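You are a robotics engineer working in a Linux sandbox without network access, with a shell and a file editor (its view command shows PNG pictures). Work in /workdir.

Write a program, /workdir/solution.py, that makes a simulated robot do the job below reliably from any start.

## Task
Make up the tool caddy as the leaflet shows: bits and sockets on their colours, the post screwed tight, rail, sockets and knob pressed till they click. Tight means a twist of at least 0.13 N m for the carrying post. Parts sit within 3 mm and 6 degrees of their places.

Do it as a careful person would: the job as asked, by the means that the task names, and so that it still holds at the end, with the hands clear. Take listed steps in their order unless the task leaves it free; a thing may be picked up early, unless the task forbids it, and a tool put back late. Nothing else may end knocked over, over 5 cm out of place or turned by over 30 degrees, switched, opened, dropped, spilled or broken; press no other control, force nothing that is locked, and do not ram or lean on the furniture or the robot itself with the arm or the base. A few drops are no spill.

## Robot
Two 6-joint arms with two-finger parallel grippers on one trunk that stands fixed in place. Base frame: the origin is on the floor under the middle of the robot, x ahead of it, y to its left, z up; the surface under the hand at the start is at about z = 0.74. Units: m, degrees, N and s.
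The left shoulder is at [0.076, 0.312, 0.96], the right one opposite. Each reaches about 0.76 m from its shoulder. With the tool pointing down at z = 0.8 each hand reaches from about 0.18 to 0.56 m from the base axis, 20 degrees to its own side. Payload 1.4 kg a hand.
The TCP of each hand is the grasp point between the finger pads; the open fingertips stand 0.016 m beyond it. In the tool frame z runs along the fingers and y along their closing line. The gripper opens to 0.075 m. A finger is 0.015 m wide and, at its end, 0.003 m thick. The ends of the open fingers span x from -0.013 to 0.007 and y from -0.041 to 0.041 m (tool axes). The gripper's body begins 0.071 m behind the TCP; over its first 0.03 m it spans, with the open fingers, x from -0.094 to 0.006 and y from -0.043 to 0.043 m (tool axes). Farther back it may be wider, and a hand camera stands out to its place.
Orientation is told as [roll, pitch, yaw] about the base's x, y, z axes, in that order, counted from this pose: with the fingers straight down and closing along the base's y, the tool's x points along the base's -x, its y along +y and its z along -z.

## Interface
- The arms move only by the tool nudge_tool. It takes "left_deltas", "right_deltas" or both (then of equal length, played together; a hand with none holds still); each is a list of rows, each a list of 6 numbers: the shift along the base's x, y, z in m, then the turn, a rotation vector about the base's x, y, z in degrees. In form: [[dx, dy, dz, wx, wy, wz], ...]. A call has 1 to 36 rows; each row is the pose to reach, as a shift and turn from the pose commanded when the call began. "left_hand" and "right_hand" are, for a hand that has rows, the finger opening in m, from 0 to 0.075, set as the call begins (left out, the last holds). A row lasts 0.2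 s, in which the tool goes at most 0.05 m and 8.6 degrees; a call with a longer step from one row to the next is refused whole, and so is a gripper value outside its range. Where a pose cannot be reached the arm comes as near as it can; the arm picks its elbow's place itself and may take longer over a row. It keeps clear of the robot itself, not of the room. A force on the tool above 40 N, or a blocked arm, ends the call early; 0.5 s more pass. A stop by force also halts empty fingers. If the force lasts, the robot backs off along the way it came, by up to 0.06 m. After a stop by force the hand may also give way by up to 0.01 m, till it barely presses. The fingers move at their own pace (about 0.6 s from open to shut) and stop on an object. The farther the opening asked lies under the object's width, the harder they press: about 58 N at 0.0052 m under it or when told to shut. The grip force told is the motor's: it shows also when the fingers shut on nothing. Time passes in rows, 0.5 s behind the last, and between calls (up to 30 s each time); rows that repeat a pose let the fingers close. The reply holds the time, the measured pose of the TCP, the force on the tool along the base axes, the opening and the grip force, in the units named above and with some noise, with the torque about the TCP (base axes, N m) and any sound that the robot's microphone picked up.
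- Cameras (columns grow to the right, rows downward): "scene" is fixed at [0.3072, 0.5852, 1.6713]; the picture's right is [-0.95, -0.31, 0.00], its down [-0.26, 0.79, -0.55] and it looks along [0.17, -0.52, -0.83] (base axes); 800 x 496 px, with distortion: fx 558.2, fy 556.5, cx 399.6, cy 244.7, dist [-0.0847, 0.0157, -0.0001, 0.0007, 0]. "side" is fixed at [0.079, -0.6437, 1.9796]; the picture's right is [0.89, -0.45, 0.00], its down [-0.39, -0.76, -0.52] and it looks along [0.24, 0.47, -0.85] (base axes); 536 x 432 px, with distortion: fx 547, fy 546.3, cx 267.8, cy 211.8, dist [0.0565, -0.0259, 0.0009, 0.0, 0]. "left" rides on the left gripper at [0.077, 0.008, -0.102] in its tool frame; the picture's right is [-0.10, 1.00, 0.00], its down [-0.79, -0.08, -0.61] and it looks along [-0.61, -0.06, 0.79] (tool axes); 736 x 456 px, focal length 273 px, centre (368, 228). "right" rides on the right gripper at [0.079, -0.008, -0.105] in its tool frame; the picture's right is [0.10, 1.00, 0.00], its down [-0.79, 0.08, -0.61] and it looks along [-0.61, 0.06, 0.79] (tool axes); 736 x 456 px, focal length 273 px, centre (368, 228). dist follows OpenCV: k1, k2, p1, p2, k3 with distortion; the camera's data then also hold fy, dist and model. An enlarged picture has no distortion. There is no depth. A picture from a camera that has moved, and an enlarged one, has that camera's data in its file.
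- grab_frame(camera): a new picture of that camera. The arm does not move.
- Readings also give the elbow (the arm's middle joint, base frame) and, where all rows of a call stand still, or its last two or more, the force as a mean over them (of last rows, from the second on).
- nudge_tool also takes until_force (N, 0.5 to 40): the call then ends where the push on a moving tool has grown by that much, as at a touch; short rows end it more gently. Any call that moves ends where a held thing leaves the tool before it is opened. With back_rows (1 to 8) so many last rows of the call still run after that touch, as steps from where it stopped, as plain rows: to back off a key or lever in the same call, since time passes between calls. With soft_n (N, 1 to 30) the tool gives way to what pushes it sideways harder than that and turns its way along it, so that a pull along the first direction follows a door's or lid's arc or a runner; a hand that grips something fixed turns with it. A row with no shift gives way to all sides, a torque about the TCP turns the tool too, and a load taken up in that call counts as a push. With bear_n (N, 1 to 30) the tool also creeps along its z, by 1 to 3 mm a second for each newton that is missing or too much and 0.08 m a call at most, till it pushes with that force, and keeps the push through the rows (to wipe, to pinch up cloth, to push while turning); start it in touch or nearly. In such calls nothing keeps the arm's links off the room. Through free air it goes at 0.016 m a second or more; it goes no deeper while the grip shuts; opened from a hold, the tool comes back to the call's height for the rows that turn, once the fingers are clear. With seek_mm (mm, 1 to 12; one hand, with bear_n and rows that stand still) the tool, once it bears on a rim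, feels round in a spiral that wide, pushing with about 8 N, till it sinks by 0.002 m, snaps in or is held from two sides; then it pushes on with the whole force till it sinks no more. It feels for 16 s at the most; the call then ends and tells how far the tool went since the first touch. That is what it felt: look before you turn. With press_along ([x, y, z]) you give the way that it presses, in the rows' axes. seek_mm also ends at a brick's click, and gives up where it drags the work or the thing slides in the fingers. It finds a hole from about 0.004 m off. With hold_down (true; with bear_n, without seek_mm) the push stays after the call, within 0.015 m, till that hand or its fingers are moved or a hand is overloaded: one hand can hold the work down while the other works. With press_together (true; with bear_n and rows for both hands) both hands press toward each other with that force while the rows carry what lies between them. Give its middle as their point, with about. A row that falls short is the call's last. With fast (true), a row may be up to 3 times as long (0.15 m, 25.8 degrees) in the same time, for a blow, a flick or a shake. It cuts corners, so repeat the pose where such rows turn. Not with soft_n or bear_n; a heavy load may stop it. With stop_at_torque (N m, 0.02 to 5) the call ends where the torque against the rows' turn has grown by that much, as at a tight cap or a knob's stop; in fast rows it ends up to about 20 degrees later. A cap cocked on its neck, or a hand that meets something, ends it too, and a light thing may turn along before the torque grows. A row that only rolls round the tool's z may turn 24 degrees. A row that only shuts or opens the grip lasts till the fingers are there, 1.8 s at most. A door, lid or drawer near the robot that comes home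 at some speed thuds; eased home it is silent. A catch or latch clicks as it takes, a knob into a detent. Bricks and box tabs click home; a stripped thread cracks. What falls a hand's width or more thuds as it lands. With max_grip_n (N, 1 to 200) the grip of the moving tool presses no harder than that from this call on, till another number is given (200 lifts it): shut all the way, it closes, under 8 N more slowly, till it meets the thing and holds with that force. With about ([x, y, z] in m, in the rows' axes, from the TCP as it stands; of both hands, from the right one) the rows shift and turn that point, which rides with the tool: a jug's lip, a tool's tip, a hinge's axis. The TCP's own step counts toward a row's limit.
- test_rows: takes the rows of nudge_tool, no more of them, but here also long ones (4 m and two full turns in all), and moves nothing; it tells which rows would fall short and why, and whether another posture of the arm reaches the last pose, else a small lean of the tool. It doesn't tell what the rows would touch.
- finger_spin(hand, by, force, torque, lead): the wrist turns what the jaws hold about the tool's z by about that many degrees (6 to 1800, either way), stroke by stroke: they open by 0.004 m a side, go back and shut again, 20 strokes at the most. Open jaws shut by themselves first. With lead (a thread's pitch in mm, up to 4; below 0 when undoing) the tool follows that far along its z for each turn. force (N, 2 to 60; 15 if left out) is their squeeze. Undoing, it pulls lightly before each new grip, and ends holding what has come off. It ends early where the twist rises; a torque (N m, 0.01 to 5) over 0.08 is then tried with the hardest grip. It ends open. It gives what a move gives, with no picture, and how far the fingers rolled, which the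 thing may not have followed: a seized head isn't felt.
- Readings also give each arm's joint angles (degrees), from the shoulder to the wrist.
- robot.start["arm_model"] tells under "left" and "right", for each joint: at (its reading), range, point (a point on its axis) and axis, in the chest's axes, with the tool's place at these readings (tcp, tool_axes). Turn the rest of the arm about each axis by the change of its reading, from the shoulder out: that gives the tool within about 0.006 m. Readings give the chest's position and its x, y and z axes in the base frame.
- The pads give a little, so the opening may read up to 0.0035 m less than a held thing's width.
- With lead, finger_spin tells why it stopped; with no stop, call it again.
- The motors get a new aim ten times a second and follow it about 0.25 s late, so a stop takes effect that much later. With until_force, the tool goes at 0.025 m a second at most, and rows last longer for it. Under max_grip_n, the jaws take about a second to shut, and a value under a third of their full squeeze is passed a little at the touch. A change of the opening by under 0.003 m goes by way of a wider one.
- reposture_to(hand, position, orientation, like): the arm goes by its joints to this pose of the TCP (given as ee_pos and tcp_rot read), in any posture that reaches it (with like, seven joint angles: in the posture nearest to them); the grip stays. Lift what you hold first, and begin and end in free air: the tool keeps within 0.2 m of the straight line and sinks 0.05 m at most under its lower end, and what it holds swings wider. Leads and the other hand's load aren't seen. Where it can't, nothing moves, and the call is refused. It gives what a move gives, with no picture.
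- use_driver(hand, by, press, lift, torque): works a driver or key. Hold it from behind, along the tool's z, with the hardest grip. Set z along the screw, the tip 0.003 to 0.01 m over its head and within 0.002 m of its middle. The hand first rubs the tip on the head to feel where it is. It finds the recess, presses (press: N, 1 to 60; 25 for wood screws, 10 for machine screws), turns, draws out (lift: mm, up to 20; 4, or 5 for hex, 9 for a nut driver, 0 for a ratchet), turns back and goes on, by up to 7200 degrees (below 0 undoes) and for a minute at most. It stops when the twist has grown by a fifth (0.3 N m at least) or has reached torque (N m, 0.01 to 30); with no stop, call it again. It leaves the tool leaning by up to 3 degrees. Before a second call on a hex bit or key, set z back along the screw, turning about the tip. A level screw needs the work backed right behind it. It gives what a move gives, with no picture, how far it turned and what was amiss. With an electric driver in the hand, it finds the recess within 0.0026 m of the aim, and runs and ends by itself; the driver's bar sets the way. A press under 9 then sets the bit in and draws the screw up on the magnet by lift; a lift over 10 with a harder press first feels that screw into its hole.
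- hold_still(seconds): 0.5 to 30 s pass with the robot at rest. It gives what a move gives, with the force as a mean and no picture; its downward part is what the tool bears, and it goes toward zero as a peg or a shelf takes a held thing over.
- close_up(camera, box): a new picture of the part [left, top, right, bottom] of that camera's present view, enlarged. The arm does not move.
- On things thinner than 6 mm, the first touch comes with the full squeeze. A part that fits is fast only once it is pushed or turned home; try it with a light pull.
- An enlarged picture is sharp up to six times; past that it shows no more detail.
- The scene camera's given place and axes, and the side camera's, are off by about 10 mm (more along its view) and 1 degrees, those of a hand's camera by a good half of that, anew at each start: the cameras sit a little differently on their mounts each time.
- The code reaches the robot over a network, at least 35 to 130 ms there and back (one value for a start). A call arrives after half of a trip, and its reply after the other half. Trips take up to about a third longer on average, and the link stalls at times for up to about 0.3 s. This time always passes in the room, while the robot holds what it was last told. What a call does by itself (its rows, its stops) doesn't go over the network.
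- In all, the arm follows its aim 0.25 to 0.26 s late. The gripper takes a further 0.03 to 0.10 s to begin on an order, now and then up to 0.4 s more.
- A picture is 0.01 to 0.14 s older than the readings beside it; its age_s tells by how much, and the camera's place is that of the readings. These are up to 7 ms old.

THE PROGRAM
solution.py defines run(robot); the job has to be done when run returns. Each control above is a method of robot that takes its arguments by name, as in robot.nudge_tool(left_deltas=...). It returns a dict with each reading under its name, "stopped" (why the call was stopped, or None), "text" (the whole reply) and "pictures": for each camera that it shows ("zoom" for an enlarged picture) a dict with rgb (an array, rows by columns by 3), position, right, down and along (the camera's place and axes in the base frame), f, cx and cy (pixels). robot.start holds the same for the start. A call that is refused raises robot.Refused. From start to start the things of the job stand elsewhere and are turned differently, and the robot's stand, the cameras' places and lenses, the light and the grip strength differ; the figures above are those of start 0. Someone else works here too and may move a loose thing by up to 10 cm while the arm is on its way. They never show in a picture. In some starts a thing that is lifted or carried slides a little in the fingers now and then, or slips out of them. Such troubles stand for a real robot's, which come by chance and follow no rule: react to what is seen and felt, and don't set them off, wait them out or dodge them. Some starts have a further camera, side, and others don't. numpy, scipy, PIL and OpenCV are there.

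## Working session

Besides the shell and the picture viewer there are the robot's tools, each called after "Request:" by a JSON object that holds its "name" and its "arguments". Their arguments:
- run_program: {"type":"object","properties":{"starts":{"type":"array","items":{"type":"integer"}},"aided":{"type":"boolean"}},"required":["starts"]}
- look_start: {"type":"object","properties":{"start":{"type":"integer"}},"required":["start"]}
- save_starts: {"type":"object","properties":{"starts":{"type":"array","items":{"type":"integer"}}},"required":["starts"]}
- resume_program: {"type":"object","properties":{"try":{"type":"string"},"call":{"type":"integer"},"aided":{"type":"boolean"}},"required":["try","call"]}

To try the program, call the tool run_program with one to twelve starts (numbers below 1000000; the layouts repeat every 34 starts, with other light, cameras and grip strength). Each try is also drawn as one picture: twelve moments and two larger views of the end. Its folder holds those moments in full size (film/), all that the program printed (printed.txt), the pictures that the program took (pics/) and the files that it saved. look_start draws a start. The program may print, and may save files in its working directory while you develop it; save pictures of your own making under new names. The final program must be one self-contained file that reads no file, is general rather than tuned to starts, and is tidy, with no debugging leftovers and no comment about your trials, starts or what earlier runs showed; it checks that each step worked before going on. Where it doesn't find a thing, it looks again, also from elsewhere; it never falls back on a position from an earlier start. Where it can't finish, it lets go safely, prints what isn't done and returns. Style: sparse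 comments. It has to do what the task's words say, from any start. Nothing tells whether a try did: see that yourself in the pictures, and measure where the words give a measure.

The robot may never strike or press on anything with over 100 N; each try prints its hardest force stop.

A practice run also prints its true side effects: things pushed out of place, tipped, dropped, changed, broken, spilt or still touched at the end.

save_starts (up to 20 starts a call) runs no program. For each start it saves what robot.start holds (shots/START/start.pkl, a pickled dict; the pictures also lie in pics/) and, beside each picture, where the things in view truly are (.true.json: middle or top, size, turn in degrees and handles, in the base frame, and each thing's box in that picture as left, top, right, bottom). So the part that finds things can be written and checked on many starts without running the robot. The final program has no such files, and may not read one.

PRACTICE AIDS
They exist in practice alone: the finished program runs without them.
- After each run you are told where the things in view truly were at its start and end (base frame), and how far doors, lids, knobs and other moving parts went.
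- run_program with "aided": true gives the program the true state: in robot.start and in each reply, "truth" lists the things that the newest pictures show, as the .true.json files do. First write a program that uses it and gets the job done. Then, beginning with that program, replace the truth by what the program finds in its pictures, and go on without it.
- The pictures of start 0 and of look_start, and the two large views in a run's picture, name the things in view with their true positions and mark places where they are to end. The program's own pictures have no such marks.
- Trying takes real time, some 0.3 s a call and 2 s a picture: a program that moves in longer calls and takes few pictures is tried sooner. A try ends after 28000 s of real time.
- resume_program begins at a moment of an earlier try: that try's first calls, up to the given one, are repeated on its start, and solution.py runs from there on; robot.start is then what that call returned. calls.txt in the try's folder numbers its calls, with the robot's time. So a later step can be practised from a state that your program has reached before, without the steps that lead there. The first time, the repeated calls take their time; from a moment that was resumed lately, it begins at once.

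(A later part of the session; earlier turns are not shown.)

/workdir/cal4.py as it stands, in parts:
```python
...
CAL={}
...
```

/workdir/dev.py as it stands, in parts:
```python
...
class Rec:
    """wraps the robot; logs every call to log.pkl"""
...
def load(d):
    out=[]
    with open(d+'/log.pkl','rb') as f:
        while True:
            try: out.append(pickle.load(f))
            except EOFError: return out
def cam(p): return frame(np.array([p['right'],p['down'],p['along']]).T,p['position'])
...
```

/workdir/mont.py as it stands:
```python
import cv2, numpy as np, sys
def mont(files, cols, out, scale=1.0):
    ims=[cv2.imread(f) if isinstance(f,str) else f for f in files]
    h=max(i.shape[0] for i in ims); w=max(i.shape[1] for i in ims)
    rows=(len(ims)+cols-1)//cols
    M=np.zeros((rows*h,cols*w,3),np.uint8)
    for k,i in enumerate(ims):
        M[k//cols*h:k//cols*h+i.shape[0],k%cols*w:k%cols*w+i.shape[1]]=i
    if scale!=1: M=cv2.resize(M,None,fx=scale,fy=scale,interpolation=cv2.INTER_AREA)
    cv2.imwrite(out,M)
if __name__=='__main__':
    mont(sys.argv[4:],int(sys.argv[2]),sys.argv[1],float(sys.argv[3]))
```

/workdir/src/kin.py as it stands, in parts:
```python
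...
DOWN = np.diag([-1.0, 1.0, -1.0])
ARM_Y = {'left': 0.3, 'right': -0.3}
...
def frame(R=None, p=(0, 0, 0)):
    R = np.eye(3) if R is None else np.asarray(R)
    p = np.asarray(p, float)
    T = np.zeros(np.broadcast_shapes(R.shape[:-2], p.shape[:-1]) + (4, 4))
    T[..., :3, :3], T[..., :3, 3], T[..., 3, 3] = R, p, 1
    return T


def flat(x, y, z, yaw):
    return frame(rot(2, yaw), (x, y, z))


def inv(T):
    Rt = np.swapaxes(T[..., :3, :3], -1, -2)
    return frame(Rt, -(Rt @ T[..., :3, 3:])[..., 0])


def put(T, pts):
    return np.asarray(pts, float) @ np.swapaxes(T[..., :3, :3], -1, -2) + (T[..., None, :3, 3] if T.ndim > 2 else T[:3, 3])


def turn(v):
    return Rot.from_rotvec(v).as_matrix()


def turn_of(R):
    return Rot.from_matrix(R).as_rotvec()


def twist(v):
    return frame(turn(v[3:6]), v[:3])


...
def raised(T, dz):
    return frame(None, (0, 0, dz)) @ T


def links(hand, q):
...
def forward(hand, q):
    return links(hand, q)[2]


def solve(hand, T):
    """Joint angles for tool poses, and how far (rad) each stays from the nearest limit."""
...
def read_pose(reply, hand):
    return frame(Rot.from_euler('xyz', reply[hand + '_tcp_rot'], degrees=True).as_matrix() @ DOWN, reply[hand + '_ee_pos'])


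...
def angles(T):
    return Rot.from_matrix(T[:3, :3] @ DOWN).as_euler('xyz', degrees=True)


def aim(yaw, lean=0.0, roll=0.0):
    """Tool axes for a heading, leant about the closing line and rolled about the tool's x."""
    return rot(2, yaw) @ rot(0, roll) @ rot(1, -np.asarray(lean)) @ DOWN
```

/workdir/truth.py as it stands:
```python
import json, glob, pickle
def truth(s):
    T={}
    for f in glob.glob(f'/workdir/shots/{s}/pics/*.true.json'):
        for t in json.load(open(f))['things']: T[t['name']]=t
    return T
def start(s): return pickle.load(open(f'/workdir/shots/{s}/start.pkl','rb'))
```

```bash
cd /workdir && OMP_NUM_THREADS=1 python3 -c "
from dev import *
L=load('runs/007_start0')
print(L[0][3]['pictures']['left'])
for n,name,kw,r in L[1:4]+L[-3:]:
    print(n,name,kw); print({k:v for k,v in r.items() if k not in('pictures','text','arm_model')})
print(L[-1][3]['text'])
from cal4 import CAL
for h in CAL: 
    X0,x=CAL[h]; print(h,X0, np.degrees(x[:6]),x[6:9]*1e3,np.degrees(x[9:12]),np.degrees(x[12:18]),x[18:21]*1e3,np.degrees(x[21:]))
pickle.dump(CAL,open('CAL0.pkl','wb'))
"; cat runs/007_start0/printed.txt | tail
```

```text
{'position': array([0.1789, 0.4783, 1.1088]), 'right': array([0.0933, 0.9956, 0.0134]), 'down': array([ 0.7855, -0.0818,  0.6135]), 'along': array([ 0.6119, -0.0467, -0.7896]), 'f': 272.8, 'cx': 368.0, 'cy': 228.0, 'age_s': 0.05}
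1 nudge_tool {'left_deltas': [[0, 0, 0, 0, 0, 0]], 'right_deltas': [[0, 0, 0, 0, 0, 0]], 'left_hand': 0, 'right_hand': 0}
{'stopped': None, 'clock': 1.4, 'left_ee_pos': [0.2561, 0.4728, 1.0078], 'left_tcp_rot': [0.9, -0.1, 0.2], 'left_wrist_force': [-0.2, -0.4, 0.0], 'left_mean force': [0.11, 0.04, -0.06], 'left_wrist_torque': [0.01, -0.03, 0.0], 'left_opening': 0.0, 'left_grasp_force': 43.4, 'left_joint angles': [-35.4, 4.9, 0.0, 93.2, 81.4, 90.7, -35.2], 'left_elbow': [0.0978, 0.3244, 1.223], 'right_ee_pos': [0.3141, -0.1127, 0.9594], 'right_tcp_rot': [0.1, 0.2, 0.1], 'right_wrist_force': [0.2, -0.5, -0.4], 'right_mean force': [0.21, 0.01, -0.16], 'right_wrist_torque': [0.02, 0.01, -0.04], 'right_opening': 0.0, 'right_grasp_force': 41.9, 'right_joint angles': [32.1, 17.7, 0.0, 88.8, 73.6, 89.8, 31.9], 'right_elbow': [0.1464, -0.2484, 1.2109], "left joints allow a turn about the tool's z of": [80.0, -160.0], "right joints allow a turn about the tool's z of": [80.0, -160.0], 'chest position': [0.0001, 0.0, 0.96], 'chest axes': [[1.0, 0.0, 0.0], [0.0, 1.0, 0.0], [0.0, 0.0, 1.0]]}
2 reposture_to {'hand': 'right', 'position': [0.49646691467169657, -0.09775130988356964, 0.9457941879514269], 'orientation': [-16.609934891571672, 12.580902102968535, 119.44714128657763]}
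{'stopped': None, 'clock': 3.6, 'left_ee_pos': [0.2561, 0.4728, 1.0078], 'left_tcp_rot': [0.9, -0.1, 0.2], 'left_wrist_force': [-0.6, -0.7, -0.9], 'left_wrist_torque': [-0.02, 0.01, 0.01], 'left_opening': 0.0, 'left_grasp_force': 43.3, 'left_joint angles': [-35.4, 4.9, 0.0, 93.2, 81.4, 90.7, -35.2], 'left_elbow': [0.0978, 0.3244, 1.223], 'right_ee_pos': [0.4954, -0.0997, 0.947], 'right_tcp_rot': [-16.5, 12.4, 119.4], 'right_wrist_force': [-2.9, -2.3, -1.8], 'right_wrist_torque': [0.05, -0.01, -0.06], 'right_opening': 0.0, 'right_grasp_force': 41.9, 'right_joint angles': [34.5, 32.2, 0.0, 75.9, 56.1, 103.3, -88.6], 'right_elbow': [0.1931, -0.2083, 1.1846], 'chest position': [0.0001, 0.0, 0.96], 'chest axes': [[1.0, 0.0, 0.0], [0.0, 1.0, 0.0], [0.0, 0.0, 1.0]]}
3 hold_still {'seconds': 0.5}
{'stopped': None, 'clock': 4.7, 'left_ee_pos': [0.2561, 0.4728, 1.0078], 'left_tcp_rot': [0.9, -0.1, 0.2], 'left_wrist_force': [-0.3, 0.9, -0.8], 'left_mean force': [-0.1, 0.1, -0.27], 'left_wrist_torque': [-0.02, 0.01, -0.02], 'left_opening': 0.0, 'left_grasp_force': 43.5, 'left_joint angles': [-35.4, 4.9, 0.0, 93.2, 81.4, 90.7, -35.2], 'left_elbow': [0.0978, 0.3244, 1.223], 'right_ee_pos': [0.4954, -0.0997, 0.9472], 'right_tcp_rot': [-16.6, 12.3, 119.4], 'right_wrist_force': [-0.7, -1.0, 0.3], 'right_mean force': [-0.93, -0.78, -0.13], 'right_wrist_torque': [0.03, 0.04, -0.01], 'right_opening': 0.0, 'right_grasp_force': 42.2, 'right_joint angles': [34.4, 32.2, 0.0, 75.9, 56.1, 103.3, -88.6], 'right_elbow': [0.1935, -0.2101, 1.1831], 'chest position': [0.0001, 0.0, 0.96], 'chest axes': [[1.0, 0.0, 0.0], [0.0, 1.0, 0.0], [0.0, 0.0, 1.0]]}
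186 nudge_tool {'right_deltas': [[0, 0, 0.01, 0, 0, 0]]}
{'stopped': None, 'clock': 169.8, 'left_ee_pos': [0.2993, 0.3495, 0.9297], 'left_tcp_rot': [-0.1, 0.1, -0.2], 'left_wrist_force': [-0.1, 0.3, -0.5], 'left_wrist_torque': [0.0, -0.01, 0.04], 'left_opening': 0.0, 'left_grasp_force': 44.2, 'left_joint angles': [-9.9, 4.7, 0.0, 111.2, 64.2, 89.9, -10.1], 'left_elbow': [0.0995, 0.3086, 1.2234], 'right_ee_pos': [0.3276, -0.2007, 0.8578], 'right_tcp_rot': [-0.2, 0.2, 0.2], 'right_wrist_force': [0.7, 1.0, -0.2], 'right_wrist_torque': [0.01, 0.0, 0.0], 'right_opening': 0.0, 'right_grasp_force': 44.6, 'right_joint angles': [17.7, 18.3, 0.0, 112.1, 49.9, 90.1, 17.5], 'right_elbow': [0.16, -0.2687, 1.2114], "right joints allow a turn about the tool's z of": [100.0, -140.0], 'chest position': [0.0001, 0.0, 0.96], 'chest axes': [[1.0, 0.0, 0.0], [0.0, 1.0, 0.0], [0.0, 0.0, 1.0]]}
187 nudge_tool {'right_deltas': [[0, 0, -0.01, 0, 0, 0]]}
{'stopped': None, 'clock': 170.6, 'left_ee_pos': [0.2993, 0.3495, 0.9297], 'left_tcp_rot': [-0.1, 0.1, -0.2], 'left_wrist_force': [0.1, -0.3, 0.3], 'left_wrist_torque': [0.01, 0.0, 0.0], 'left_opening': 0.0, 'left_grasp_force': 44.5, 'left_joint angles': [-9.9, 4.7, 0.0, 111.2, 64.2, 89.9, -10.1], 'left_elbow': [0.0995, 0.3086, 1.2234], 'right_ee_pos': [0.3306, -0.1997, 0.8526], 'right_tcp_rot': [0.1, -0.5, 0.2], 'right_wrist_force': [-0.1, 0.2, 0.9], 'right_wrist_torque': [0.04, 0.03, 0.0], 'right_opening': 0.0, 'right_grasp_force': 44.4, 'right_joint angles': [17.7, 18.7, 0.0, 112.7, 48.2, 90.1, 17.5], 'right_elbow': [0.1626, -0.2687, 1.2094], "right joints allow a turn about the tool's z of": [100.0, -140.0], 'chest position': [0.0001, 0.0, 0.96], 'chest axes': [[1.0, 0.0, 0.0], [0.0, 1.0, 0.0], [0.0, 0.0, 1.0]]}
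188 nudge_tool {'right_deltas': [[0, 0, -0.001, 0, 0, 0]]}
{'stopped': None, 'clock': 171.4, 'left_ee_pos': [0.2993, 0.3495, 0.9297], 'left_tcp_rot': [-0.1, 0.1, -0.2], 'left_wrist_force': [-0.6, -0.3, -0.7], 'left_wrist_torque': [0.0, 0.0, -0.01], 'left_opening': 0.0, 'left_grasp_force': 44.6, 'left_joint angles': [-9.9, 4.7, 0.0, 111.2, 64.2, 89.9, -10.1], 'left_elbow': [0.0995, 0.3086, 1.2234], 'right_ee_pos': [0.3299, -0.2007, 0.851], 'right_tcp_rot': [0.0, -0.3, 0.2], 'right_wrist_force': [0.0, -0.1, 0.5], 'right_wrist_torque': [-0.03, 0.07, -0.03], 'right_opening': 0.0, 'right_grasp_force': 44.0, 'right_joint angles': [17.6, 18.9, 0.0, 112.9, 48.0, 90.1, 17.4], 'right_elbow': [0.1626, -0.2687, 1.2094], "right joints allow a turn about the tool's z of": [100.0, -140.0], 'chest position': [0.0001, 0.0, 0.96], 'chest axes': [[1.0, 0.0, 0.0], [0.0, 1.0, 0.0], [0.0, 0.0, 1.0]]}
clock: 171.4
left_ee_pos: [0.2993, 0.3495, 0.9297]
left_tcp_rot: [-0.1, 0.1, -0.2]
left_wrist_force: [-0.6, -0.3, -0.7]
left_wrist_torque: [0.0, 0.0, -0.01]
left_opening: 0.0
left_grasp_force: 44.6
left_joint angles: [-9.9, 4.7, 0.0, 111.2, 64.2, 89.9, -10.1]
left_elbow: [0.0995, 0.3086, 1.2234]
right_ee_pos: [0.3299, -0.2007, 0.851]
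right_tcp_rot: [0.0, -0.3, 0.2]
right_wrist_force: [0.0, -0.1, 0.5]
right_wrist_torque: [-0.03, 0.07, -0.03]
right_opening: 0.0
right_grasp_force: 44.0
right_joint angles: [17.6, 18.9, 0.0, 112.9, 48.0, 90.1, 17.4]
right_elbow: [0.1626, -0.2687, 1.2094]
right joints allow a turn about the tool's z of: [100.0, -140.0]
chest position: [0.0001, 0.0, 0.96]
chest axes: [[1.0, 0.0, 0.0], [0.0, 1.0, 0.0], [0.0, 0.0, 1.0]]
right [[ 0.0985 -0.787  -0.6091  0.079 ]
 [ 0.9951  0.0789  0.0589 -0.0078]
 [ 0.0017 -0.6119  0.7909 -0.1053]
 [ 0.      0.      0.      1.    ]] [-0.0887  0.0952  0.229  -1.2969 -1.0146 -1.5639] [-4.0154  2.2919 12.5955] [-0.1023 -0.0897 -0.0495] [ 0.      0.0365 -0.0177  0.8039  1.4461  0.    ] [ 5.2825  1.8014 -1.8944] [-0.0565 -0.6571  0.0868]
left [[-0.0969 -0.7864 -0.6101  0.0774]
 [ 0.9953 -0.076  -0.06    0.0074]
 [ 0.0008 -0.6131  0.79   -0.101 ]
 [ 0.      0.      0.      1.    ]] [-0.7163 -0.1427  0.5164 -3.1243  2.7253  0.7666] [  3.0171   7.2688 -18.3011] [-0.0749 -0.5042 -0.4002] [-0.      0.0542  0.0435  0.5147  1.8238 -0.    ] [ 5.4478 -3.5436  0.1521] [-0.1802 -0.9348 -0.1858]
```

```bash
cd /workdir && OMP_NUM_THREADS=1 python3 -c "
from dev import *
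from truth import *
for s in range(34):
    T=truth(s); b=T['caddy base']; B=flat(*b['centre'][:2],0,np.radians(b['yaw']))
    def rr(p): return '%.2f/%.2f'%(np.hypot(p[0]-.06,p[1]-.3),np.hypot(p[0]-.06,p[1]+.3))
    bits=np.mean([t['centre'] for n,t in T.items() if n.endswith('ringed bit')],0)
    f=lambda n: ('%.2f,%.2f,%4d'%(*T[n]['centre'][:2],T[n]['yaw'])) if n in T else '-'
    print(s,f('caddy base'),'stud',rr(put(B,[0,.028,0])),'bits %.2f,%.2f'%tuple(bits[:2]),'hold',f('bit holder'),'rail',f('socket rail'),'lev',f('pocket level'),'drv',f('bit driver'))
"
```

```text
0 0.48,0.03, -95 stud 0.53/0.56 bits 0.46,0.31 hold 0.54,0.32,  74 rail 0.52,-0.17,   0 lev 0.71,0.36,  67 drv 0.47,-0.42, -94
1 0.47,-0.08,  92 stud 0.54/0.44 bits 0.46,0.21 hold 0.71,0.27, -84 rail 0.52,-0.27,   0 lev 0.67,-0.01, 162 drv 0.39,-0.40,  85
2 0.51,-0.12, -91 stud 0.64/0.52 bits 0.46,0.16 hold 0.53,0.17,-101 rail 0.34,-0.28,  69 lev 0.68,0.08, 112 drv 0.40,-0.48, 104
3 0.51,-0.04, 176 stud 0.58/0.50 bits 0.53,0.21 hold 0.62,0.20, -90 rail 0.70,-0.14, 103 lev 0.54,0.38, -40 drv 0.40,-0.48, 177
4 0.55,-0.10,   3 stud 0.61/0.54 bits 0.46,0.22 hold 0.56,0.22, -82 rail 0.52,-0.27,   0 lev 0.57,0.04, -12 drv 0.52,-0.42, -90
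5 0.57,-0.02, -90 stud 0.63/0.60 bits 0.54,0.30 hold 0.64,0.28, -92 rail 0.57,-0.22,   0 lev 0.33,0.26, -92 drv 0.57,-0.37, -90
6 0.34,-0.03, -15 stud 0.42/0.41 bits 0.48,0.27 hold 0.57,0.28, -79 rail 0.52,-0.22,   0 lev 0.58,0.04, -93 drv 0.58,-0.43, -78
7 0.52,-0.07, -90 stud 0.61/0.54 bits 0.47,0.24 hold 0.32,0.36, -80 rail 0.52,-0.26,   2 lev 0.69,-0.02, -88 drv 0.53,-0.41, -88
8 0.51,-0.18, -91 stud 0.68/0.50 bits 0.48,0.15 hold 0.33,-0.02,  98 rail 0.52,-0.37,   0 lev 0.66,0.15,  92 drv 0.52,-0.52, -90
9 0.47,-0.17, -14 stud 0.61/0.45 bits 0.48,0.12 hold 0.57,0.12, -87 rail 0.52,-0.37,   0 lev 0.53,0.14,  89 drv 0.52,-0.52, -90
10 0.52,0.04, -93 stud 0.56/0.59 bits 0.45,0.32 hold 0.55,0.31, -90 rail 0.52,-0.17,   0 lev 0.60,0.30, -86 drv 0.32,-0.23, 160
11 0.51,-0.12, -92 stud 0.64/0.51 bits 0.46,0.16 hold 0.58,0.15, 113 rail 0.52,-0.32,   0 lev 0.71,0.10, -35 drv 0.42,-0.59, -99
12 0.52,0.03, -91 stud 0.56/0.58 bits 0.46,0.31 hold 0.55,0.30, -90 rail 0.52,-0.17,   0 lev 0.68,0.23,-103 drv 0.26,-0.13,  49
13 0.58,-0.12,  82 stud 0.65/0.53 bits 0.52,0.19 hold 0.62,0.18, -90 rail 0.57,-0.32,   0 lev 0.67,0.26, -92 drv 0.65,-0.60,-116
14 0.52,-0.07, -90 stud 0.61/0.54 bits 0.47,0.23 hold 0.54,0.23,  96 rail 0.52,-0.27,   0 lev 0.61,0.28,  63 drv 0.52,-0.42, -90
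15 0.41,-0.11, -17 stud 0.52/0.41 bits 0.46,0.16 hold 0.69,0.07, -91 rail 0.52,-0.32,   0 lev 0.62,0.23,-107 drv 0.52,-0.47, -90
16 0.50,-0.07, -89 stud 0.60/0.52 bits 0.46,0.21 hold 0.29,0.10, -69 rail 0.52,-0.27,   0 lev 0.72,0.23,  75 drv 0.33,-0.18,  12
17 0.43,0.03, -19 stud 0.45/0.52 bits 0.46,0.32 hold 0.55,0.32,  89 rail 0.50,-0.16, 173 lev 0.61,0.12, -89 drv 0.52,-0.32, -90
18 0.57,-0.02, -90 stud 0.63/0.60 bits 0.51,0.26 hold 0.60,0.25, -90 rail 0.57,-0.22,   0 lev 0.79,0.28, 142 drv 0.57,-0.37, -90
19 0.48,-0.12, -86 stud 0.61/0.48 bits 0.46,0.16 hold 0.55,0.15, -90 rail 0.52,-0.32,   0 lev 0.36,0.32,-135 drv 0.52,-0.47, -90
20 0.52,-0.07, -90 stud 0.61/0.54 bits 0.47,0.26 hold 0.56,0.23, -99 rail 0.52,-0.27,   0 lev 0.67,-0.12, -50 drv 0.29,-0.30,  15
21 0.52,0.02, -91 stud 0.56/0.58 bits 0.48,0.33 hold 0.57,0.31, -99 rail 0.31,0.09,  91 lev 0.36,0.22, -86 drv 0.52,-0.32, -90
22 0.51,0.04, -91 stud 0.54/0.58 bits 0.49,0.34 hold 0.58,0.34, -89 rail 0.52,-0.16,   0 lev 0.35,0.30, 126 drv 0.59,-0.42,-101
23 0.52,-0.12, -90 stud 0.64/0.52 bits 0.48,0.18 hold 0.57,0.18, -85 rail 0.52,-0.32,   0 lev 0.34,0.15,   8 drv 0.52,-0.47, -90
24 0.52,-0.12, -90 stud 0.64/0.52 bits 0.46,0.16 hold 0.67,0.05, -86 rail 0.52,-0.32,   0 lev 0.47,0.33, 154 drv 0.42,-0.54,  81
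25 0.49,-0.12, -90 stud 0.62/0.49 bits 0.46,0.16 hold 0.49,0.35, 175 rail 0.52,-0.32,   0 lev 0.61,0.09, -73 drv 0.47,-0.53, -61
26 0.57,-0.07, -90 stud 0.65/0.58 bits 0.53,0.24 hold 0.29,0.12, 128 rail 0.57,-0.27,   0 lev 0.41,-0.05, -83 drv 0.57,-0.42, -90
27 0.44,-0.09, 179 stud 0.56/0.42 bits 0.51,0.16 hold 0.60,0.15, -90 rail 0.55,-0.34,  -6 lev 0.68,-0.07,-106 drv 0.54,-0.47,  97
28 0.50,-0.12, -91 stud 0.63/0.50 bits 0.47,0.20 hold 0.31,0.06, 114 rail 0.52,-0.32,   0 lev 0.70,0.24,-146 drv 0.43,-0.45,-178
29 0.52,0.03, -90 stud 0.56/0.59 bits 0.48,0.30 hold 0.63,0.28,  84 rail 0.52,-0.20,  -5 lev 0.54,0.46, 161 drv 0.56,-0.33, -84
30 0.51,-0.12, -92 stud 0.64/0.51 bits 0.46,0.16 hold 0.57,0.17,-131 rail 0.36,-0.44,  93 lev 0.55,0.34, 118 drv 0.52,-0.47, -90
31 0.52,0.04, -87 stud 0.56/0.59 bits 0.48,0.33 hold 0.69,0.38,  96 rail 0.52,-0.17,   0 lev 0.47,0.22,-168 drv 0.52,-0.32, -90
32 0.50,0.03, -91 stud 0.54/0.57 bits 0.46,0.31 hold 0.44,0.50,   0 rail 0.52,-0.17,   0 lev 0.35,0.24,  31 drv 0.52,-0.32, -90
33 0.49,0.03, -88 stud 0.53/0.56 bits 0.46,0.36 hold 0.56,0.35, -91 rail 0.52,-0.17,   0 lev 0.30,0.18,-150 drv 0.52,-0.32, -90
```

```bash
cd /workdir && cat > src/arm.py <<'EOF'
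import numpy as np
from kin import *

SLACK = np.radians([0.2, 0.35, 0.35, 0.25, 0.15, 0.2])


def load_torques(hand, q):
    """Roughly what gravity asks of each joint."""
    (shoulder, elbow, knuckle, wrist), axes, tool = links(hand, q)
    masses = [(1.4, (shoulder + elbow) / 2), (1.0, (elbow + knuckle) / 2), (0.45, knuckle), (0.4, wrist),
              (0.7, wrist + 0.06 * tool[..., :3, 2])]
    torques = np.zeros(np.shape(q))
    for joint, at, axis, first in ((1, shoulder, axes[0][..., 1], 0), (2, elbow, axes[0][..., 1], 1),
                                   (3, knuckle, axes[0][..., 1], 2), (4, wrist, axes[3][..., 0], 4)):
        lever = sum(m * (place - at) for m, place in masses[first:])
        torques[..., joint] = 9.81 * (lever[..., 0] * axis[..., 1] - lever[..., 1] * axis[..., 0])
    return torques


def camera_pose(picture):
    axes = np.array([picture['right'], picture['down'], picture['along']]).T
    return frame(Rot.from_matrix(axes).as_matrix(), picture['position'])


class Arm:
    """One arm, moved in true coordinates through a model of its errors."""

    def __init__(self, robot, hand):
        self.robot, self.hand = robot, hand
        self.mount = inv(read_pose(robot.start, hand)) @ camera_pose(robot.start['pictures'][hand])
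        self.errors = np.zeros(24)
        self.q = self.order = solve(hand, read_pose(robot.start, hand))[0]
        self.note(robot.start)

    def true(self, q, errors=None):
        """Errors: joint offsets, camera mount twist, joint sag, trunk twist."""
        e = self.errors if errors is None else errors
        return twist(e[18:]) @ forward(self.hand, q + e[:6] + e[12:18] * load_torques(self.hand, q))

    def joints(self, pose):
        e = self.errors
        bent = solve(self.hand, inv(twist(e[18:])) @ pose)[0] - e[:6]
        q = bent - e[12:18] * load_torques(self.hand, bent)
        return bent - e[12:18] * load_torques(self.hand, q)

    @property
    def pose(self):
        return self.true(self.q)

    @property
    def eye(self):
        return self.mount @ twist(self.errors[6:12])

    def note(self, reply, way=0):
        self.q = solve(self.hand, read_pose(reply, self.hand))[0]
        self.order = np.where(way != 0, self.q + SLACK * way, np.clip(self.order, self.q - SLACK, self.q + SLACK))
        self.opening, self.force = reply[self.hand + '_opening'], np.array(reply[self.hand + '_wrist_force'])
        self.reply = reply

    def play(self, path, opening=None, **options):
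        """Send rows that take the command through these joint angles."""
        start, poses = forward(self.hand, self.order), forward(self.hand, path)
        rows = np.c_[poses[:, :3, 3] - start[:3, 3], np.degrees(turn_of(poses[:, :3, :3] @ start[:3, :3].T))]
        if opening is not None:
            options[self.hand + '_hand'] = float(np.clip(opening, 0, 0.075))
        before = self.q
        reply = self.robot.nudge_tool(**{self.hand + '_deltas': rows.round(5).tolist()}, **options)
        self.order, moved = path[-1], before
        for q in path:
            step = np.clip(moved, q - SLACK, q + SLACK) - moved
            moved = moved + step
        way = np.sign(path[-1] - moved) * (abs(path[-1] - moved) > 0.99 * SLACK) * (abs(moved - before) > 0.5 * SLACK)
        self.note(reply, 0 if reply['stopped'] else way)
        return reply

    def orders(self, path):
        """Lead each joint by its friction, so that the readings follow the path."""
        out, last, lead = [], self.q, self.order - self.q
        for q in path:
            step = q - last
            moving = abs(step) > 0.25 * SLACK
            lead, last = np.where(moving, SLACK * np.sign(step), lead), np.where(moving, q, last)
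            out.append(last + lead)
        return np.array(out)

    def follow(self, corners, speed=1.0, opening=None, **options):
        """Go through these joint angles, easing in and out."""
        corners = np.vstack([self.q, corners])
        dense = np.concatenate([np.linspace(a, b, 12, endpoint=False) for a, b in zip(corners, corners[1:])] + [corners[-1:]])
        poses = forward(self.hand, dense)
        shift = np.linalg.norm(np.diff(poses[:, :3, 3], axis=0), axis=1)
        swing = np.linalg.norm(turn_of(poses[1:, :3, :3] @ np.swapaxes(poses[:-1, :3, :3], 1, 2)), axis=1)
        cost = np.r_[0, np.cumsum(np.maximum(shift / 0.04, swing / np.radians(7)) / speed + 1e-9)]
        n = int(np.ceil(cost[-1])) + (cost[-1] > 0.4)
        steps = np.minimum(np.minimum(np.arange(n) + 0.6, np.arange(n)[::-1] + 0.4), 1)
        at = np.cumsum(steps) / steps.sum() * cost[-1]
        path = np.array([np.interp(at, cost, column) for column in dense.T]).T
        for part in np.array_split(path, -(-n // 36)):
            reply = self.play(self.orders(part), opening, **options, **({'fast': True} if speed > 1 else {}))
            if reply['stopped']:
                break
        return reply

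    def line(self, goal, speed=1.0, opening=None, **options):
        return self.follow(self.joints(between(self.pose, goal, 6)), speed, opening, **options)

    def grip(self, opening, **options):
        return self.play(self.order[None], opening, **options)


def between(a, b, n):
    t = np.arange(1, n + 1)[:, None] / n
    return frame(turn(t * turn_of(b[:3, :3] @ a[:3, :3].T)) @ a[:3, :3], a[:3, 3] + t * (b[:3, 3] - a[:3, 3]))
EOF
cat > solution.py <<'EOF'
import sys; sys.path.insert(0,'/workdir')
from dev import *
from arm import *
d=np.radians
def run(robot):
    R=Rec(robot); CAL=pickle.load(open('/workdir/CAL0.pkl','rb'))
    A={h:Arm(R,h) for h in ARM_Y}
    for h in A: A[h].mount,A[h].errors=CAL[h]
    L,Rr=A['left'],A['right']
    def say(a,T,tag=''):
        E=a.pose; print(tag,((E[:3,3]-T[:3,3])*1e3).round(1),np.degrees(turn_of(E[:3,:3]@T[:3,:3].T)).round(1),a.force,a.opening,a.reply['stopped'])
    Rr.follow([Rr.joints(frame(aim(-.5),(.3,-.45,.95)))],2)
    B=flat(.485,.031,.74,d(-95))
    G=B@frame(aim(0,d(8)),(-.035,-.062,.016+.0175))
    L.follow([L.joints(raised(G,.09))],2,.045); say(L,raised(G,.09))
    L.line(raised(G,.015)); say(L,raised(G,.015))
    R.close_up(camera='left',box=[208,110,528,308])
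    L.line(raised(G,.006)); say(L,raised(G,.006))
    L.line(G); say(L,G)
    L.grip(0); say(L,G,'grip')
    R.close_up(camera='left',box=[208,110,528,308])
    G2=frame(None,(-.06,.025,0))@G
    L.line(G2,.3); say(L,G2,'drag')
    R.close_up(camera='left',box=[208,110,528,308])
    L.line(raised(G2,.015),.3); say(L,raised(G2,.015),'lift')
    R.close_up(camera='left',box=[208,110,528,308]); R.grab_frame(camera='scene')
    L.line(G2,.3); say(L,G2,'down')
    L.grip(.045); L.line(raised(G2,.09))
    R.grab_frame(camera='left')
EOF
python3 -c "import ast;ast.parse(open('/workdir/solution.py').read())"
```

```text
(no output)
```

Request:
{"name": "run_program", "arguments": {"starts": [0]}}

```text
start 0: the program ran to its end; ended at 16 s after 17 calls; force stops 0; side effects: none; picture: runs/008_start0/film.png
truly, at the start (base frame, m): caddy base middle [0.485, 0.031, 0.757], turned -95.0 degrees; bit holder middle [0.539, 0.317, 0.754], turned 74.0 degrees; red ringed bit middle [0.433, 0.26, 0.769], turned -90.0 degrees; orange ringed bit middle [0.478, 0.296, 0.769], turned -90.0 degrees; yellow ringed bit middle [0.433, 0.368, 0.769], turned -90.0 degrees; green ringed bit middle [0.478, 0.332, 0.769], turned -90.0 degrees; blue ringed bit middle [0.478, 0.26, 0.769], turned -90.0 degrees; purple ringed bit middle [0.433, 0.332, 0.769], turned -90.0 degrees; white ringed bit middle [0.478, 0.368, 0.769], turned -90.0 degrees; black ringed bit middle [0.433, 0.296, 0.769], turned -90.0 degrees; pocket level middle [0.711, 0.359, 0.751], turned 67.0 degrees; bit driver middle [0.47, -0.424, 0.753], turned -94.0 degrees; socket rail middle [0.518, -0.169, 0.753], turned 0.0 degrees; red ringed socket middle [0.466, -0.335, 0.758], turned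 93.0 degrees; orange ringed socket middle [0.632, 0.002, 0.754], turned -130.0 degrees; yellow ringed socket middle [0.582, -0.345, 0.758], turned -117.0 degrees
truly, at the end (base frame, m): caddy base middle [0.417, 0.057, 0.757], turned -95.0 degrees; bit holder middle [0.539, 0.318, 0.754], turned 74.0 degrees; red ringed bit middle [0.433, 0.261, 0.769], turned -90.0 degrees; orange ringed bit middle [0.478, 0.297, 0.769], turned -90.0 degrees; yellow ringed bit middle [0.433, 0.369, 0.769], turned -90.0 degrees; green ringed bit middle [0.478, 0.333, 0.769], turned -90.0 degrees; blue ringed bit middle [0.478, 0.261, 0.769], turned -90.0 degrees; purple ringed bit middle [0.433, 0.333, 0.769], turned -90.0 degrees; white ringed bit middle [0.478, 0.369, 0.769], turned -90.0 degrees; black ringed bit middle [0.433, 0.297, 0.769], turned -90.0 degrees; pocket level middle [0.711, 0.359, 0.751], turned 67.0 degrees; bit driver middle [0.47, -0.424, 0.753], turned -94.0 degrees; socket rail middle [0.518, -0.169, 0.753], turned 0.0 degrees; red ringed socket middle [0.466, -0.335, 0.758], turned 93.0 degrees; orange ringed socket middle [0.632, 0.002, 0.754], turned -130.0 degrees; yellow ringed socket middle [0.582, -0.345, 0.758], turned -117.0 degrees
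 [ 1.3 -2.6  1. ] [-0.2 -0.  -0.4] [-4.4  1.7 -0.2] 0.0449 None
 [-1.9  1.8 -1.2] [0.1 0.1 0.4] [-0.3  0.   0.8] 0.0449 None
 [ 1.3 -1.3  0. ] [-0.  -0.3 -0.3] [-4.1  3.1  0.4] 0.0449 None
 [-1.8  3.2 -2.1] [0.2 0.2 0.3] [-3.9  1.3  1.3] 0.0449 None
grip [ 0.4  2.4 -1.6] [ 0.2 -0.1  0.4] [-2.7  0.7  0.3] 0.0309 None
drag [ 4.5 -3.2 -1.2] [-0.9 -0.6  0.6] [ 4.2 -1.2 -2.1] 0.0309 None
lift [-7.2  2.3 -7.5] [ 0.9  1.5 -0.2] [-1.4 -0.1 -4.8] 0.0309 None
down [-5.5  3.5  2.9] [0.2 1.1 0.2] [-1.3  0.9 -1.4] 0.0309 None
```

```bash
cd /workdir && cat > ana.py <<'EOF'
from dev import *
def track(d,h):
    L=load(d); C=read_pose(L[0][3],h); X=inv(C)@cam(L[0][3]['pictures'][h]); last=solve(h,C)[0]
    for n,name,kw,r in L[1:]:
        if name=='nudge_tool' and h+'_deltas' in kw:
            v=np.array(kw[h+'_deltas'][-1]); C=frame(turn(np.radians(v[3:]))@C[:3,:3],C[:3,3]+v[:3])
        if name=='reposture_to' and kw['hand']==h: C=frame(Rot.from_euler('xyz',kw['orientation'],degrees=True).as_matrix()@DOWN,kw['position'])
        if h+'_ee_pos' in r: q=solve(h,read_pose(r,h))[0]
        elif kw.get('camera')==h: q=solve(h,cam(list(r['pictures'].values())[0])@inv(X))[0]
        else: continue
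        qc=solve(h,C)[0]; print(n,name[:6],len(kw.get(h+'_deltas',[])),r.get('clock'),'dcmd',np.degrees(qc-last).round(2),'q-cmd',np.degrees(q-qc).round(2)); last=qc
if __name__=='__main__': track(sys.argv[1],sys.argv[2])
EOF
OMP_NUM_THREADS=1 python3 ana.py runs/008_start0 left; cat runs/008_start0/calls.txt | cut -c1-150; ls runs/008_start0/pics; python3 mont.py v/a.png 2 1 $(ls runs/008_start0/pics/*zoom.png)
```

```text
1 nudge_ 0 1.8 dcmd [0. 0. 0. 0. 0. 0.] q-cmd [ 0.12 -0.01  0.01 -0.   -0.   -0.02]
2 nudge_ 8 4.1 dcmd [-68.18  37.82 -21.25 -17.23 -11.07 -27.02] q-cmd [ 0.06  0.09 -0.65  0.74  0.   -0.08]
3 nudge_ 3 5.3 dcmd [  0.47   5.3    9.52 -14.06   0.42   0.74] q-cmd [-0.27 -0.31 -0.4   0.29 -0.23 -0.09]
4 close_ 0 None dcmd [0. 0. 0. 0. 0. 0.] q-cmd [-0.19 -0.36 -0.24 -0.01 -0.16 -0.09]
5 nudge_ 1 6.2 dcmd [-0.39  1.16 -0.9  -1.08 -0.   -0.78] q-cmd [-0.06 -0.2   0.09  0.13 -0.09  0.15]
6 nudge_ 1 7.0 dcmd [ 0.4   0.53  1.24 -0.8  -0.33  0.56] q-cmd [-0.15 -0.35  0.24 -0.28  0.14 -0.12]
7 nudge_ 1 8.4 dcmd [0. 0. 0. 0. 0. 0.] q-cmd [-0.13 -0.18 -0.23 -0.24  0.28 -0.09]
8 close_ 0 None dcmd [0. 0. 0. 0. 0. 0.] q-cmd [-0.12 -0.26 -0.08 -0.55  0.29 -0.07]
9 nudge_ 7 10.5 dcmd [ -2.45 -12.45  21.73  -9.97  -0.12   1.74] q-cmd [ 0.45  0.72 -0.58 -1.35 -0.08  0.28]
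10 close_ 0 None dcmd [0. 0. 0. 0. 0. 0.] q-cmd [ 0.47  0.69 -0.5  -1.63 -0.04  0.3 ]
11 nudge_ 3 11.9 dcmd [-0.15 -2.24 -1.23  4.36  0.69 -0.79] q-cmd [ 0.13  1.68  0.57 -1.53 -0.55  0.76]
12 close_ 0 None dcmd [0. 0. 0. 0. 0. 0.] q-cmd [ 0.15  1.56  0.75 -1.87 -0.47  0.76]
14 nudge_ 2 13.1 dcmd [ 0.68  1.56  1.22 -3.61  0.15 -0.06] q-cmd [-0.13  0.29  0.29  0.24 -0.96  0.77]
15 nudge_ 1 14.1 dcmd [0. 0. 0. 0. 0. 0.] q-cmd [-0.26  0.18  0.41 -0.03 -0.23  0.79]
16 nudge_ 4 15.5 dcmd [ 0.07 -8.81 -9.69 16.71 -0.33 -0.14] q-cmd [-0.13  0.44  0.2   0.15 -0.1   0.14]
17 grab_f 0 None dcmd [0. 0. 0. 0. 0. 0.] q-cmd [-0.06  0.37  0.31 -0.15  0.01  0.17]
1 1.8 s nudge_tool
2 4.1 s nudge_tool
3 5.3 s nudge_tool
4 5.4 s close_up
5 6.2 s nudge_tool
6 7.0 s nudge_tool
7 8.4 s nudge_tool
8 8.5 s close_up
9 10.5 s nudge_tool
10 10.6 s close_up
11 11.9 s nudge_tool
12 12.0 s close_up
13 12.1 s grab_frame
14 13.1 s nudge_tool
15 14.1 s nudge_tool
16 15.5 s nudge_tool
17 15.5 s grab_frame
000_left.json
000_left.png
000_right.json
000_right.png
000_scene.json
000_scene.png
000_side.json
000_side.png
005_zoom.json
005_zoom.png
009_zoom.json
009_zoom.png
012_zoom.json
012_zoom.png
014_zoom.json
014_zoom.png
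015_scene.json
015_scene.png
019_left.json
019_left.png
```

View /workdir/v/a.png

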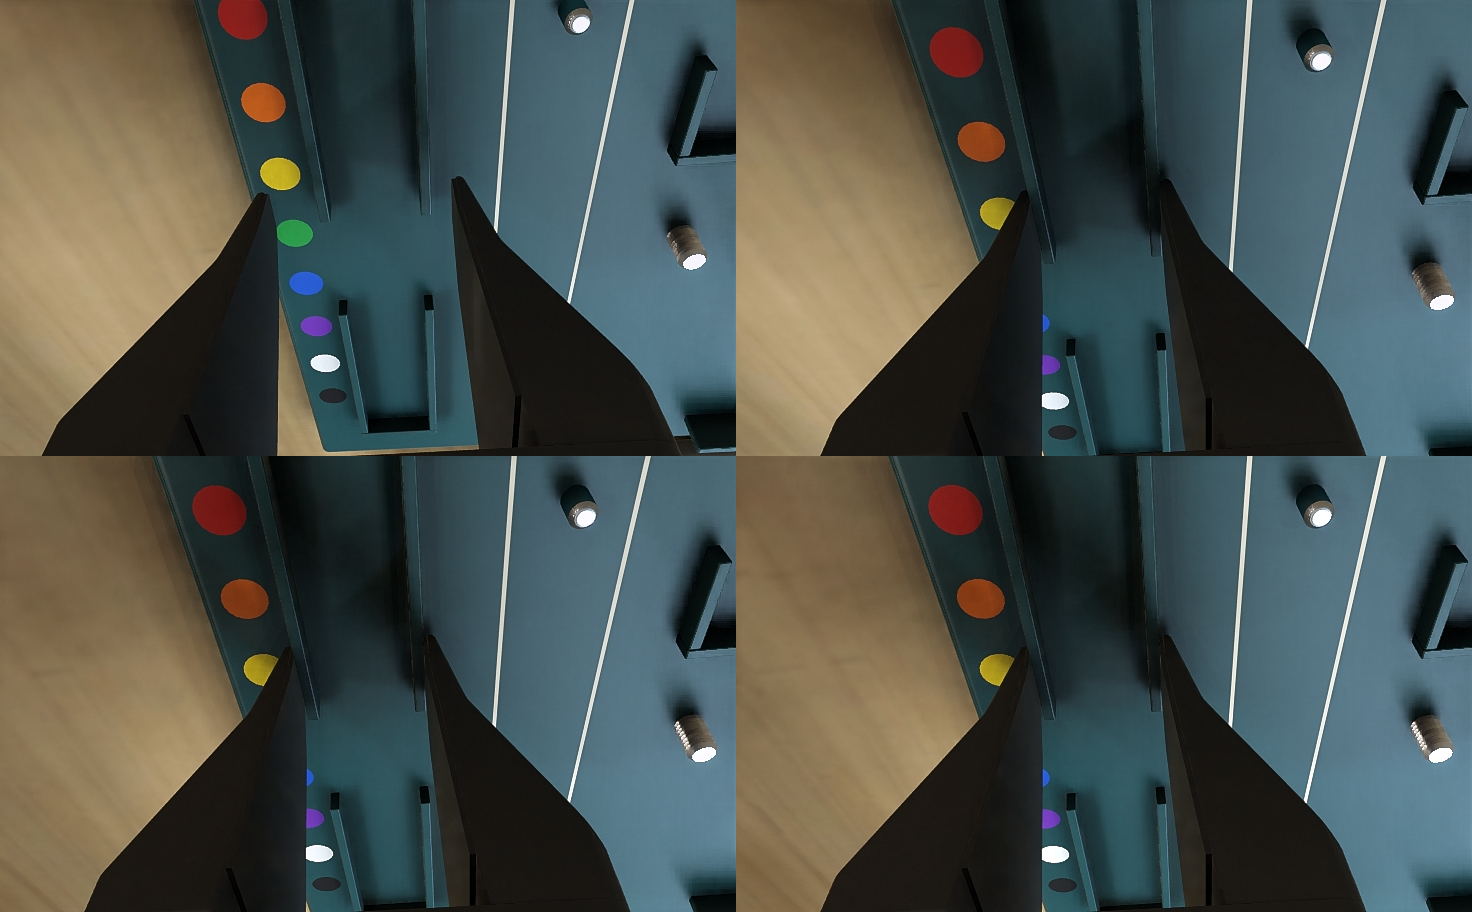

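```bash
cd /workdir
cat > solution.py <<'EOF'
import sys; sys.path.insert(0,'/workdir')
from dev import *
from arm import *
d=np.radians
def run(robot):
    R=Rec(robot); rng=np.random.default_rng(1); h='left'
    C=[read_pose(R.start,h)]
    def goq(q,n,**kw):
        q0=solve(h,C[0])[0]; t=np.linspace(0,1,n+1)[1:]; t=(1-np.cos(np.pi*t))/2 if n>2 else t
        P=forward(h,q0+t[:,None]*(q-q0)); rows=np.c_[P[:,:3,3]-C[0][:3,3],np.degrees(turn_of(P[:,:3,:3]@C[0][:3,:3].T))]
        r=R.nudge_tool(left_deltas=rows.tolist(),**kw); C[0]=P[-1]; return r
    for T in [frame(aim(-.6),(.3,.1,.87)),frame(aim(-1.2,.4),(.45,.02,.86))]:
        q=solve(h,T)[0]; goq(q,12,fast=True,left_hand=0); R.hold_still(seconds=.5); R.hold_still(seconds=2)
        for k in range(14):
            goq(q+d(rng.uniform(-1,1,6))*(1.5 if k%7<2 else .5),1)
            if k%7==0: R.hold_still(seconds=1)
    T=frame(aim(-.6),(.28,.1,.79)); goq(solve(h,raised(T,.06))[0],12); goq(solve(h,T)[0],3)
    for dz in np.arange(1,11)*-.01:
        r=goq(solve(h,raised(T,dz))[0],1)
        if r['stopped']: print(r['text'][:300]); return
    q=solve(h,C[0])[0]
    for j in range(6):
        for s in (1,-1):
            goq(q+s*d(2)*np.eye(6)[j],1)
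    goq(solve(h,T)[0],4)
EOF
```

```text
(no output)
```

Request:
{"name": "run_program", "arguments": {"starts": [0,36], "aided": true}}

```text
start 0: the program ran to its end; ended at 54 s after 50 calls; force stops 1, the hardest at 48 N; side effects: none; picture: runs/009_start0/film.png
truly, at the start (base frame, m): caddy base middle [0.485, 0.031, 0.757], turned -95.0 degrees; bit holder middle [0.539, 0.317, 0.754], turned 74.0 degrees; red ringed bit middle [0.433, 0.26, 0.769], turned -90.0 degrees; orange ringed bit middle [0.478, 0.296, 0.769], turned -90.0 degrees; yellow ringed bit middle [0.433, 0.368, 0.769], turned -90.0 degrees; green ringed bit middle [0.478, 0.332, 0.769], turned -90.0 degrees; blue ringed bit middle [0.478, 0.26, 0.769], turned -90.0 degrees; purple ringed bit middle [0.433, 0.332, 0.769], turned -90.0 degrees; white ringed bit middle [0.478, 0.368, 0.769], turned -90.0 degrees; black ringed bit middle [0.433, 0.296, 0.769], turned -90.0 degrees; pocket level middle [0.711, 0.359, 0.751], turned 67.0 degrees; bit driver middle [0.47, -0.424, 0.753], turned -94.0 degrees; socket rail middle [0.518, -0.169, 0.753], turned 0.0 degrees; red ringed socket middle [0.466, -0.335, 0.758], turned 93.0 degrees; orange ringed socket middle [0.632, 0.002, 0.754], turned -130.0 degrees; yellow ringed socket middle [0.582, -0.345, 0.758], turned -117.0 degrees
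truly, at the end (base frame, m): caddy base middle [0.485, 0.031, 0.757], turned -95.0 degrees; bit holder middle [0.539, 0.317, 0.754], turned 74.0 degrees; red ringed bit middle [0.433, 0.26, 0.769], turned -90.0 degrees; orange ringed bit middle [0.478, 0.296, 0.769], turned -90.0 degrees; yellow ringed bit middle [0.433, 0.368, 0.769], turned -90.0 degrees; green ringed bit middle [0.478, 0.332, 0.769], turned -90.0 degrees; blue ringed bit middle [0.478, 0.26, 0.769], turned -90.0 degrees; purple ringed bit middle [0.433, 0.332, 0.769], turned -90.0 degrees; white ringed bit middle [0.478, 0.368, 0.769], turned -90.0 degrees; black ringed bit middle [0.433, 0.296, 0.769], turned -90.0 degrees; pocket level middle [0.711, 0.359, 0.751], turned 67.0 degrees; bit driver middle [0.47, -0.424, 0.753], turned -94.0 degrees; socket rail middle [0.518, -0.169, 0.753], turned 0.0 degrees; red ringed socket middle [0.466, -0.335, 0.758], turned 93.0 degrees; orange ringed socket middle [0.632, 0.002, 0.754], turned -130.0 degrees; yellow ringed socket middle [0.582, -0.345, 0.758], turned -117.0 degrees
clock: 53.8
left_ee_pos: [0.2742, 0.1059, 0.7574]
left_tcp_rot: [0.1, 4.0, -34.3]
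left_wrist_force: [2.5, -0.6, -0.5]
left_wrist_torque: [0.0, 0.03, -0.04]
left_opening: 0.0
left_grasp_force: 0.0
left_joint angles: [41.0, 35.5, 0.0, 114.1, 34.4, 89.7, 6.6]
left_elbow: [0.1903, 0.1858, 1.1745]
right_

start 36: the program ran to its end; ended at 55 s after 49 calls; force stops 1, the hardest at 41 N; side effects: none; picture: runs/009_start36/film.png
truly, at the start (base frame, m): caddy base middle [0.514, -0.115, 0.757], turned -91.0 degrees; bit holder middle [0.526, 0.169, 0.754], turned -101.0 degrees; red ringed bit middle [0.433, 0.11, 0.769], turned -90.0 degrees; orange ringed bit middle [0.478, 0.146, 0.769], turned -90.0 degrees; yellow ringed bit middle [0.433, 0.218, 0.769], turned -90.0 degrees; green ringed bit middle [0.478, 0.182, 0.769], turned -90.0 degrees; blue ringed bit middle [0.478, 0.11, 0.769], turned -90.0 degrees; purple ringed bit middle [0.433, 0.182, 0.769], turned -90.0 degrees; white ringed bit middle [0.478, 0.218, 0.769], turned -90.0 degrees; black ringed bit middle [0.433, 0.146, 0.769], turned -90.0 degrees; pocket level middle [0.682, 0.077, 0.751], turned 112.0 degrees; bit driver middle [0.398, -0.478, 0.757], turned 104.0 degrees; socket rail middle [0.335, -0.281, 0.749], turned 69.0 degrees; red ringed socket middle [0.685, -0.087, 0.754], turned -127.0 degrees; orange ringed socket middle [0.367, -0.087, 0.754], turned 79.0 degrees; yellow ringed socket middle [0.73, -0.363, 0.754], turned 114.0 degrees
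truly, at the end (base frame, m): caddy base middle [0.514, -0.115, 0.757], turned -91.0 degrees; bit holder middle [0.526, 0.169, 0.754], turned -101.0 degrees; red ringed bit middle [0.433, 0.11, 0.769], turned -90.0 degrees; orange ringed bit middle [0.478, 0.146, 0.769], turned -90.0 degrees; yellow ringed bit middle [0.433, 0.218, 0.769], turned -90.0 degrees; green ringed bit middle [0.478, 0.182, 0.769], turned -90.0 degrees; blue ringed bit middle [0.478, 0.11, 0.769], turned -90.0 degrees; purple ringed bit middle [0.433, 0.182, 0.769], turned -90.0 degrees; white ringed bit middle [0.478, 0.218, 0.769], turned -90.0 degrees; black ringed bit middle [0.433, 0.146, 0.769], turned -90.0 degrees; pocket level middle [0.682, 0.077, 0.751], turned 112.0 degrees; bit driver middle [0.398, -0.478, 0.757], turned 104.0 degrees; socket rail middle [0.335, -0.281, 0.749], turned 69.0 degrees; red ringed socket middle [0.685, -0.087, 0.754], turned -127.0 degrees; orange ringed socket middle [0.367, -0.087, 0.754], turned 79.0 degrees; yellow ringed socket middle [0.73, -0.363, 0.754], turned 114.0 degrees
clock: 55.3
left_ee_pos: [0.2762, 0.1017, 0.7599]
left_tcp_rot: [0.1, 3.0, -34.3]
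left_wrist_force: [-0.2, 0.0, 0.4]
left_wrist_torque: [0.03, 0.03, -0.01]
left_opening: 0.0
left_grasp_force: 0.1
left_joint angles: [41.3, 35.0, 0.0, 113.8, 34.1, 89.7, 7.0]
left_elbow: [0.1883, 0.1908, 1.1761]
right_
```

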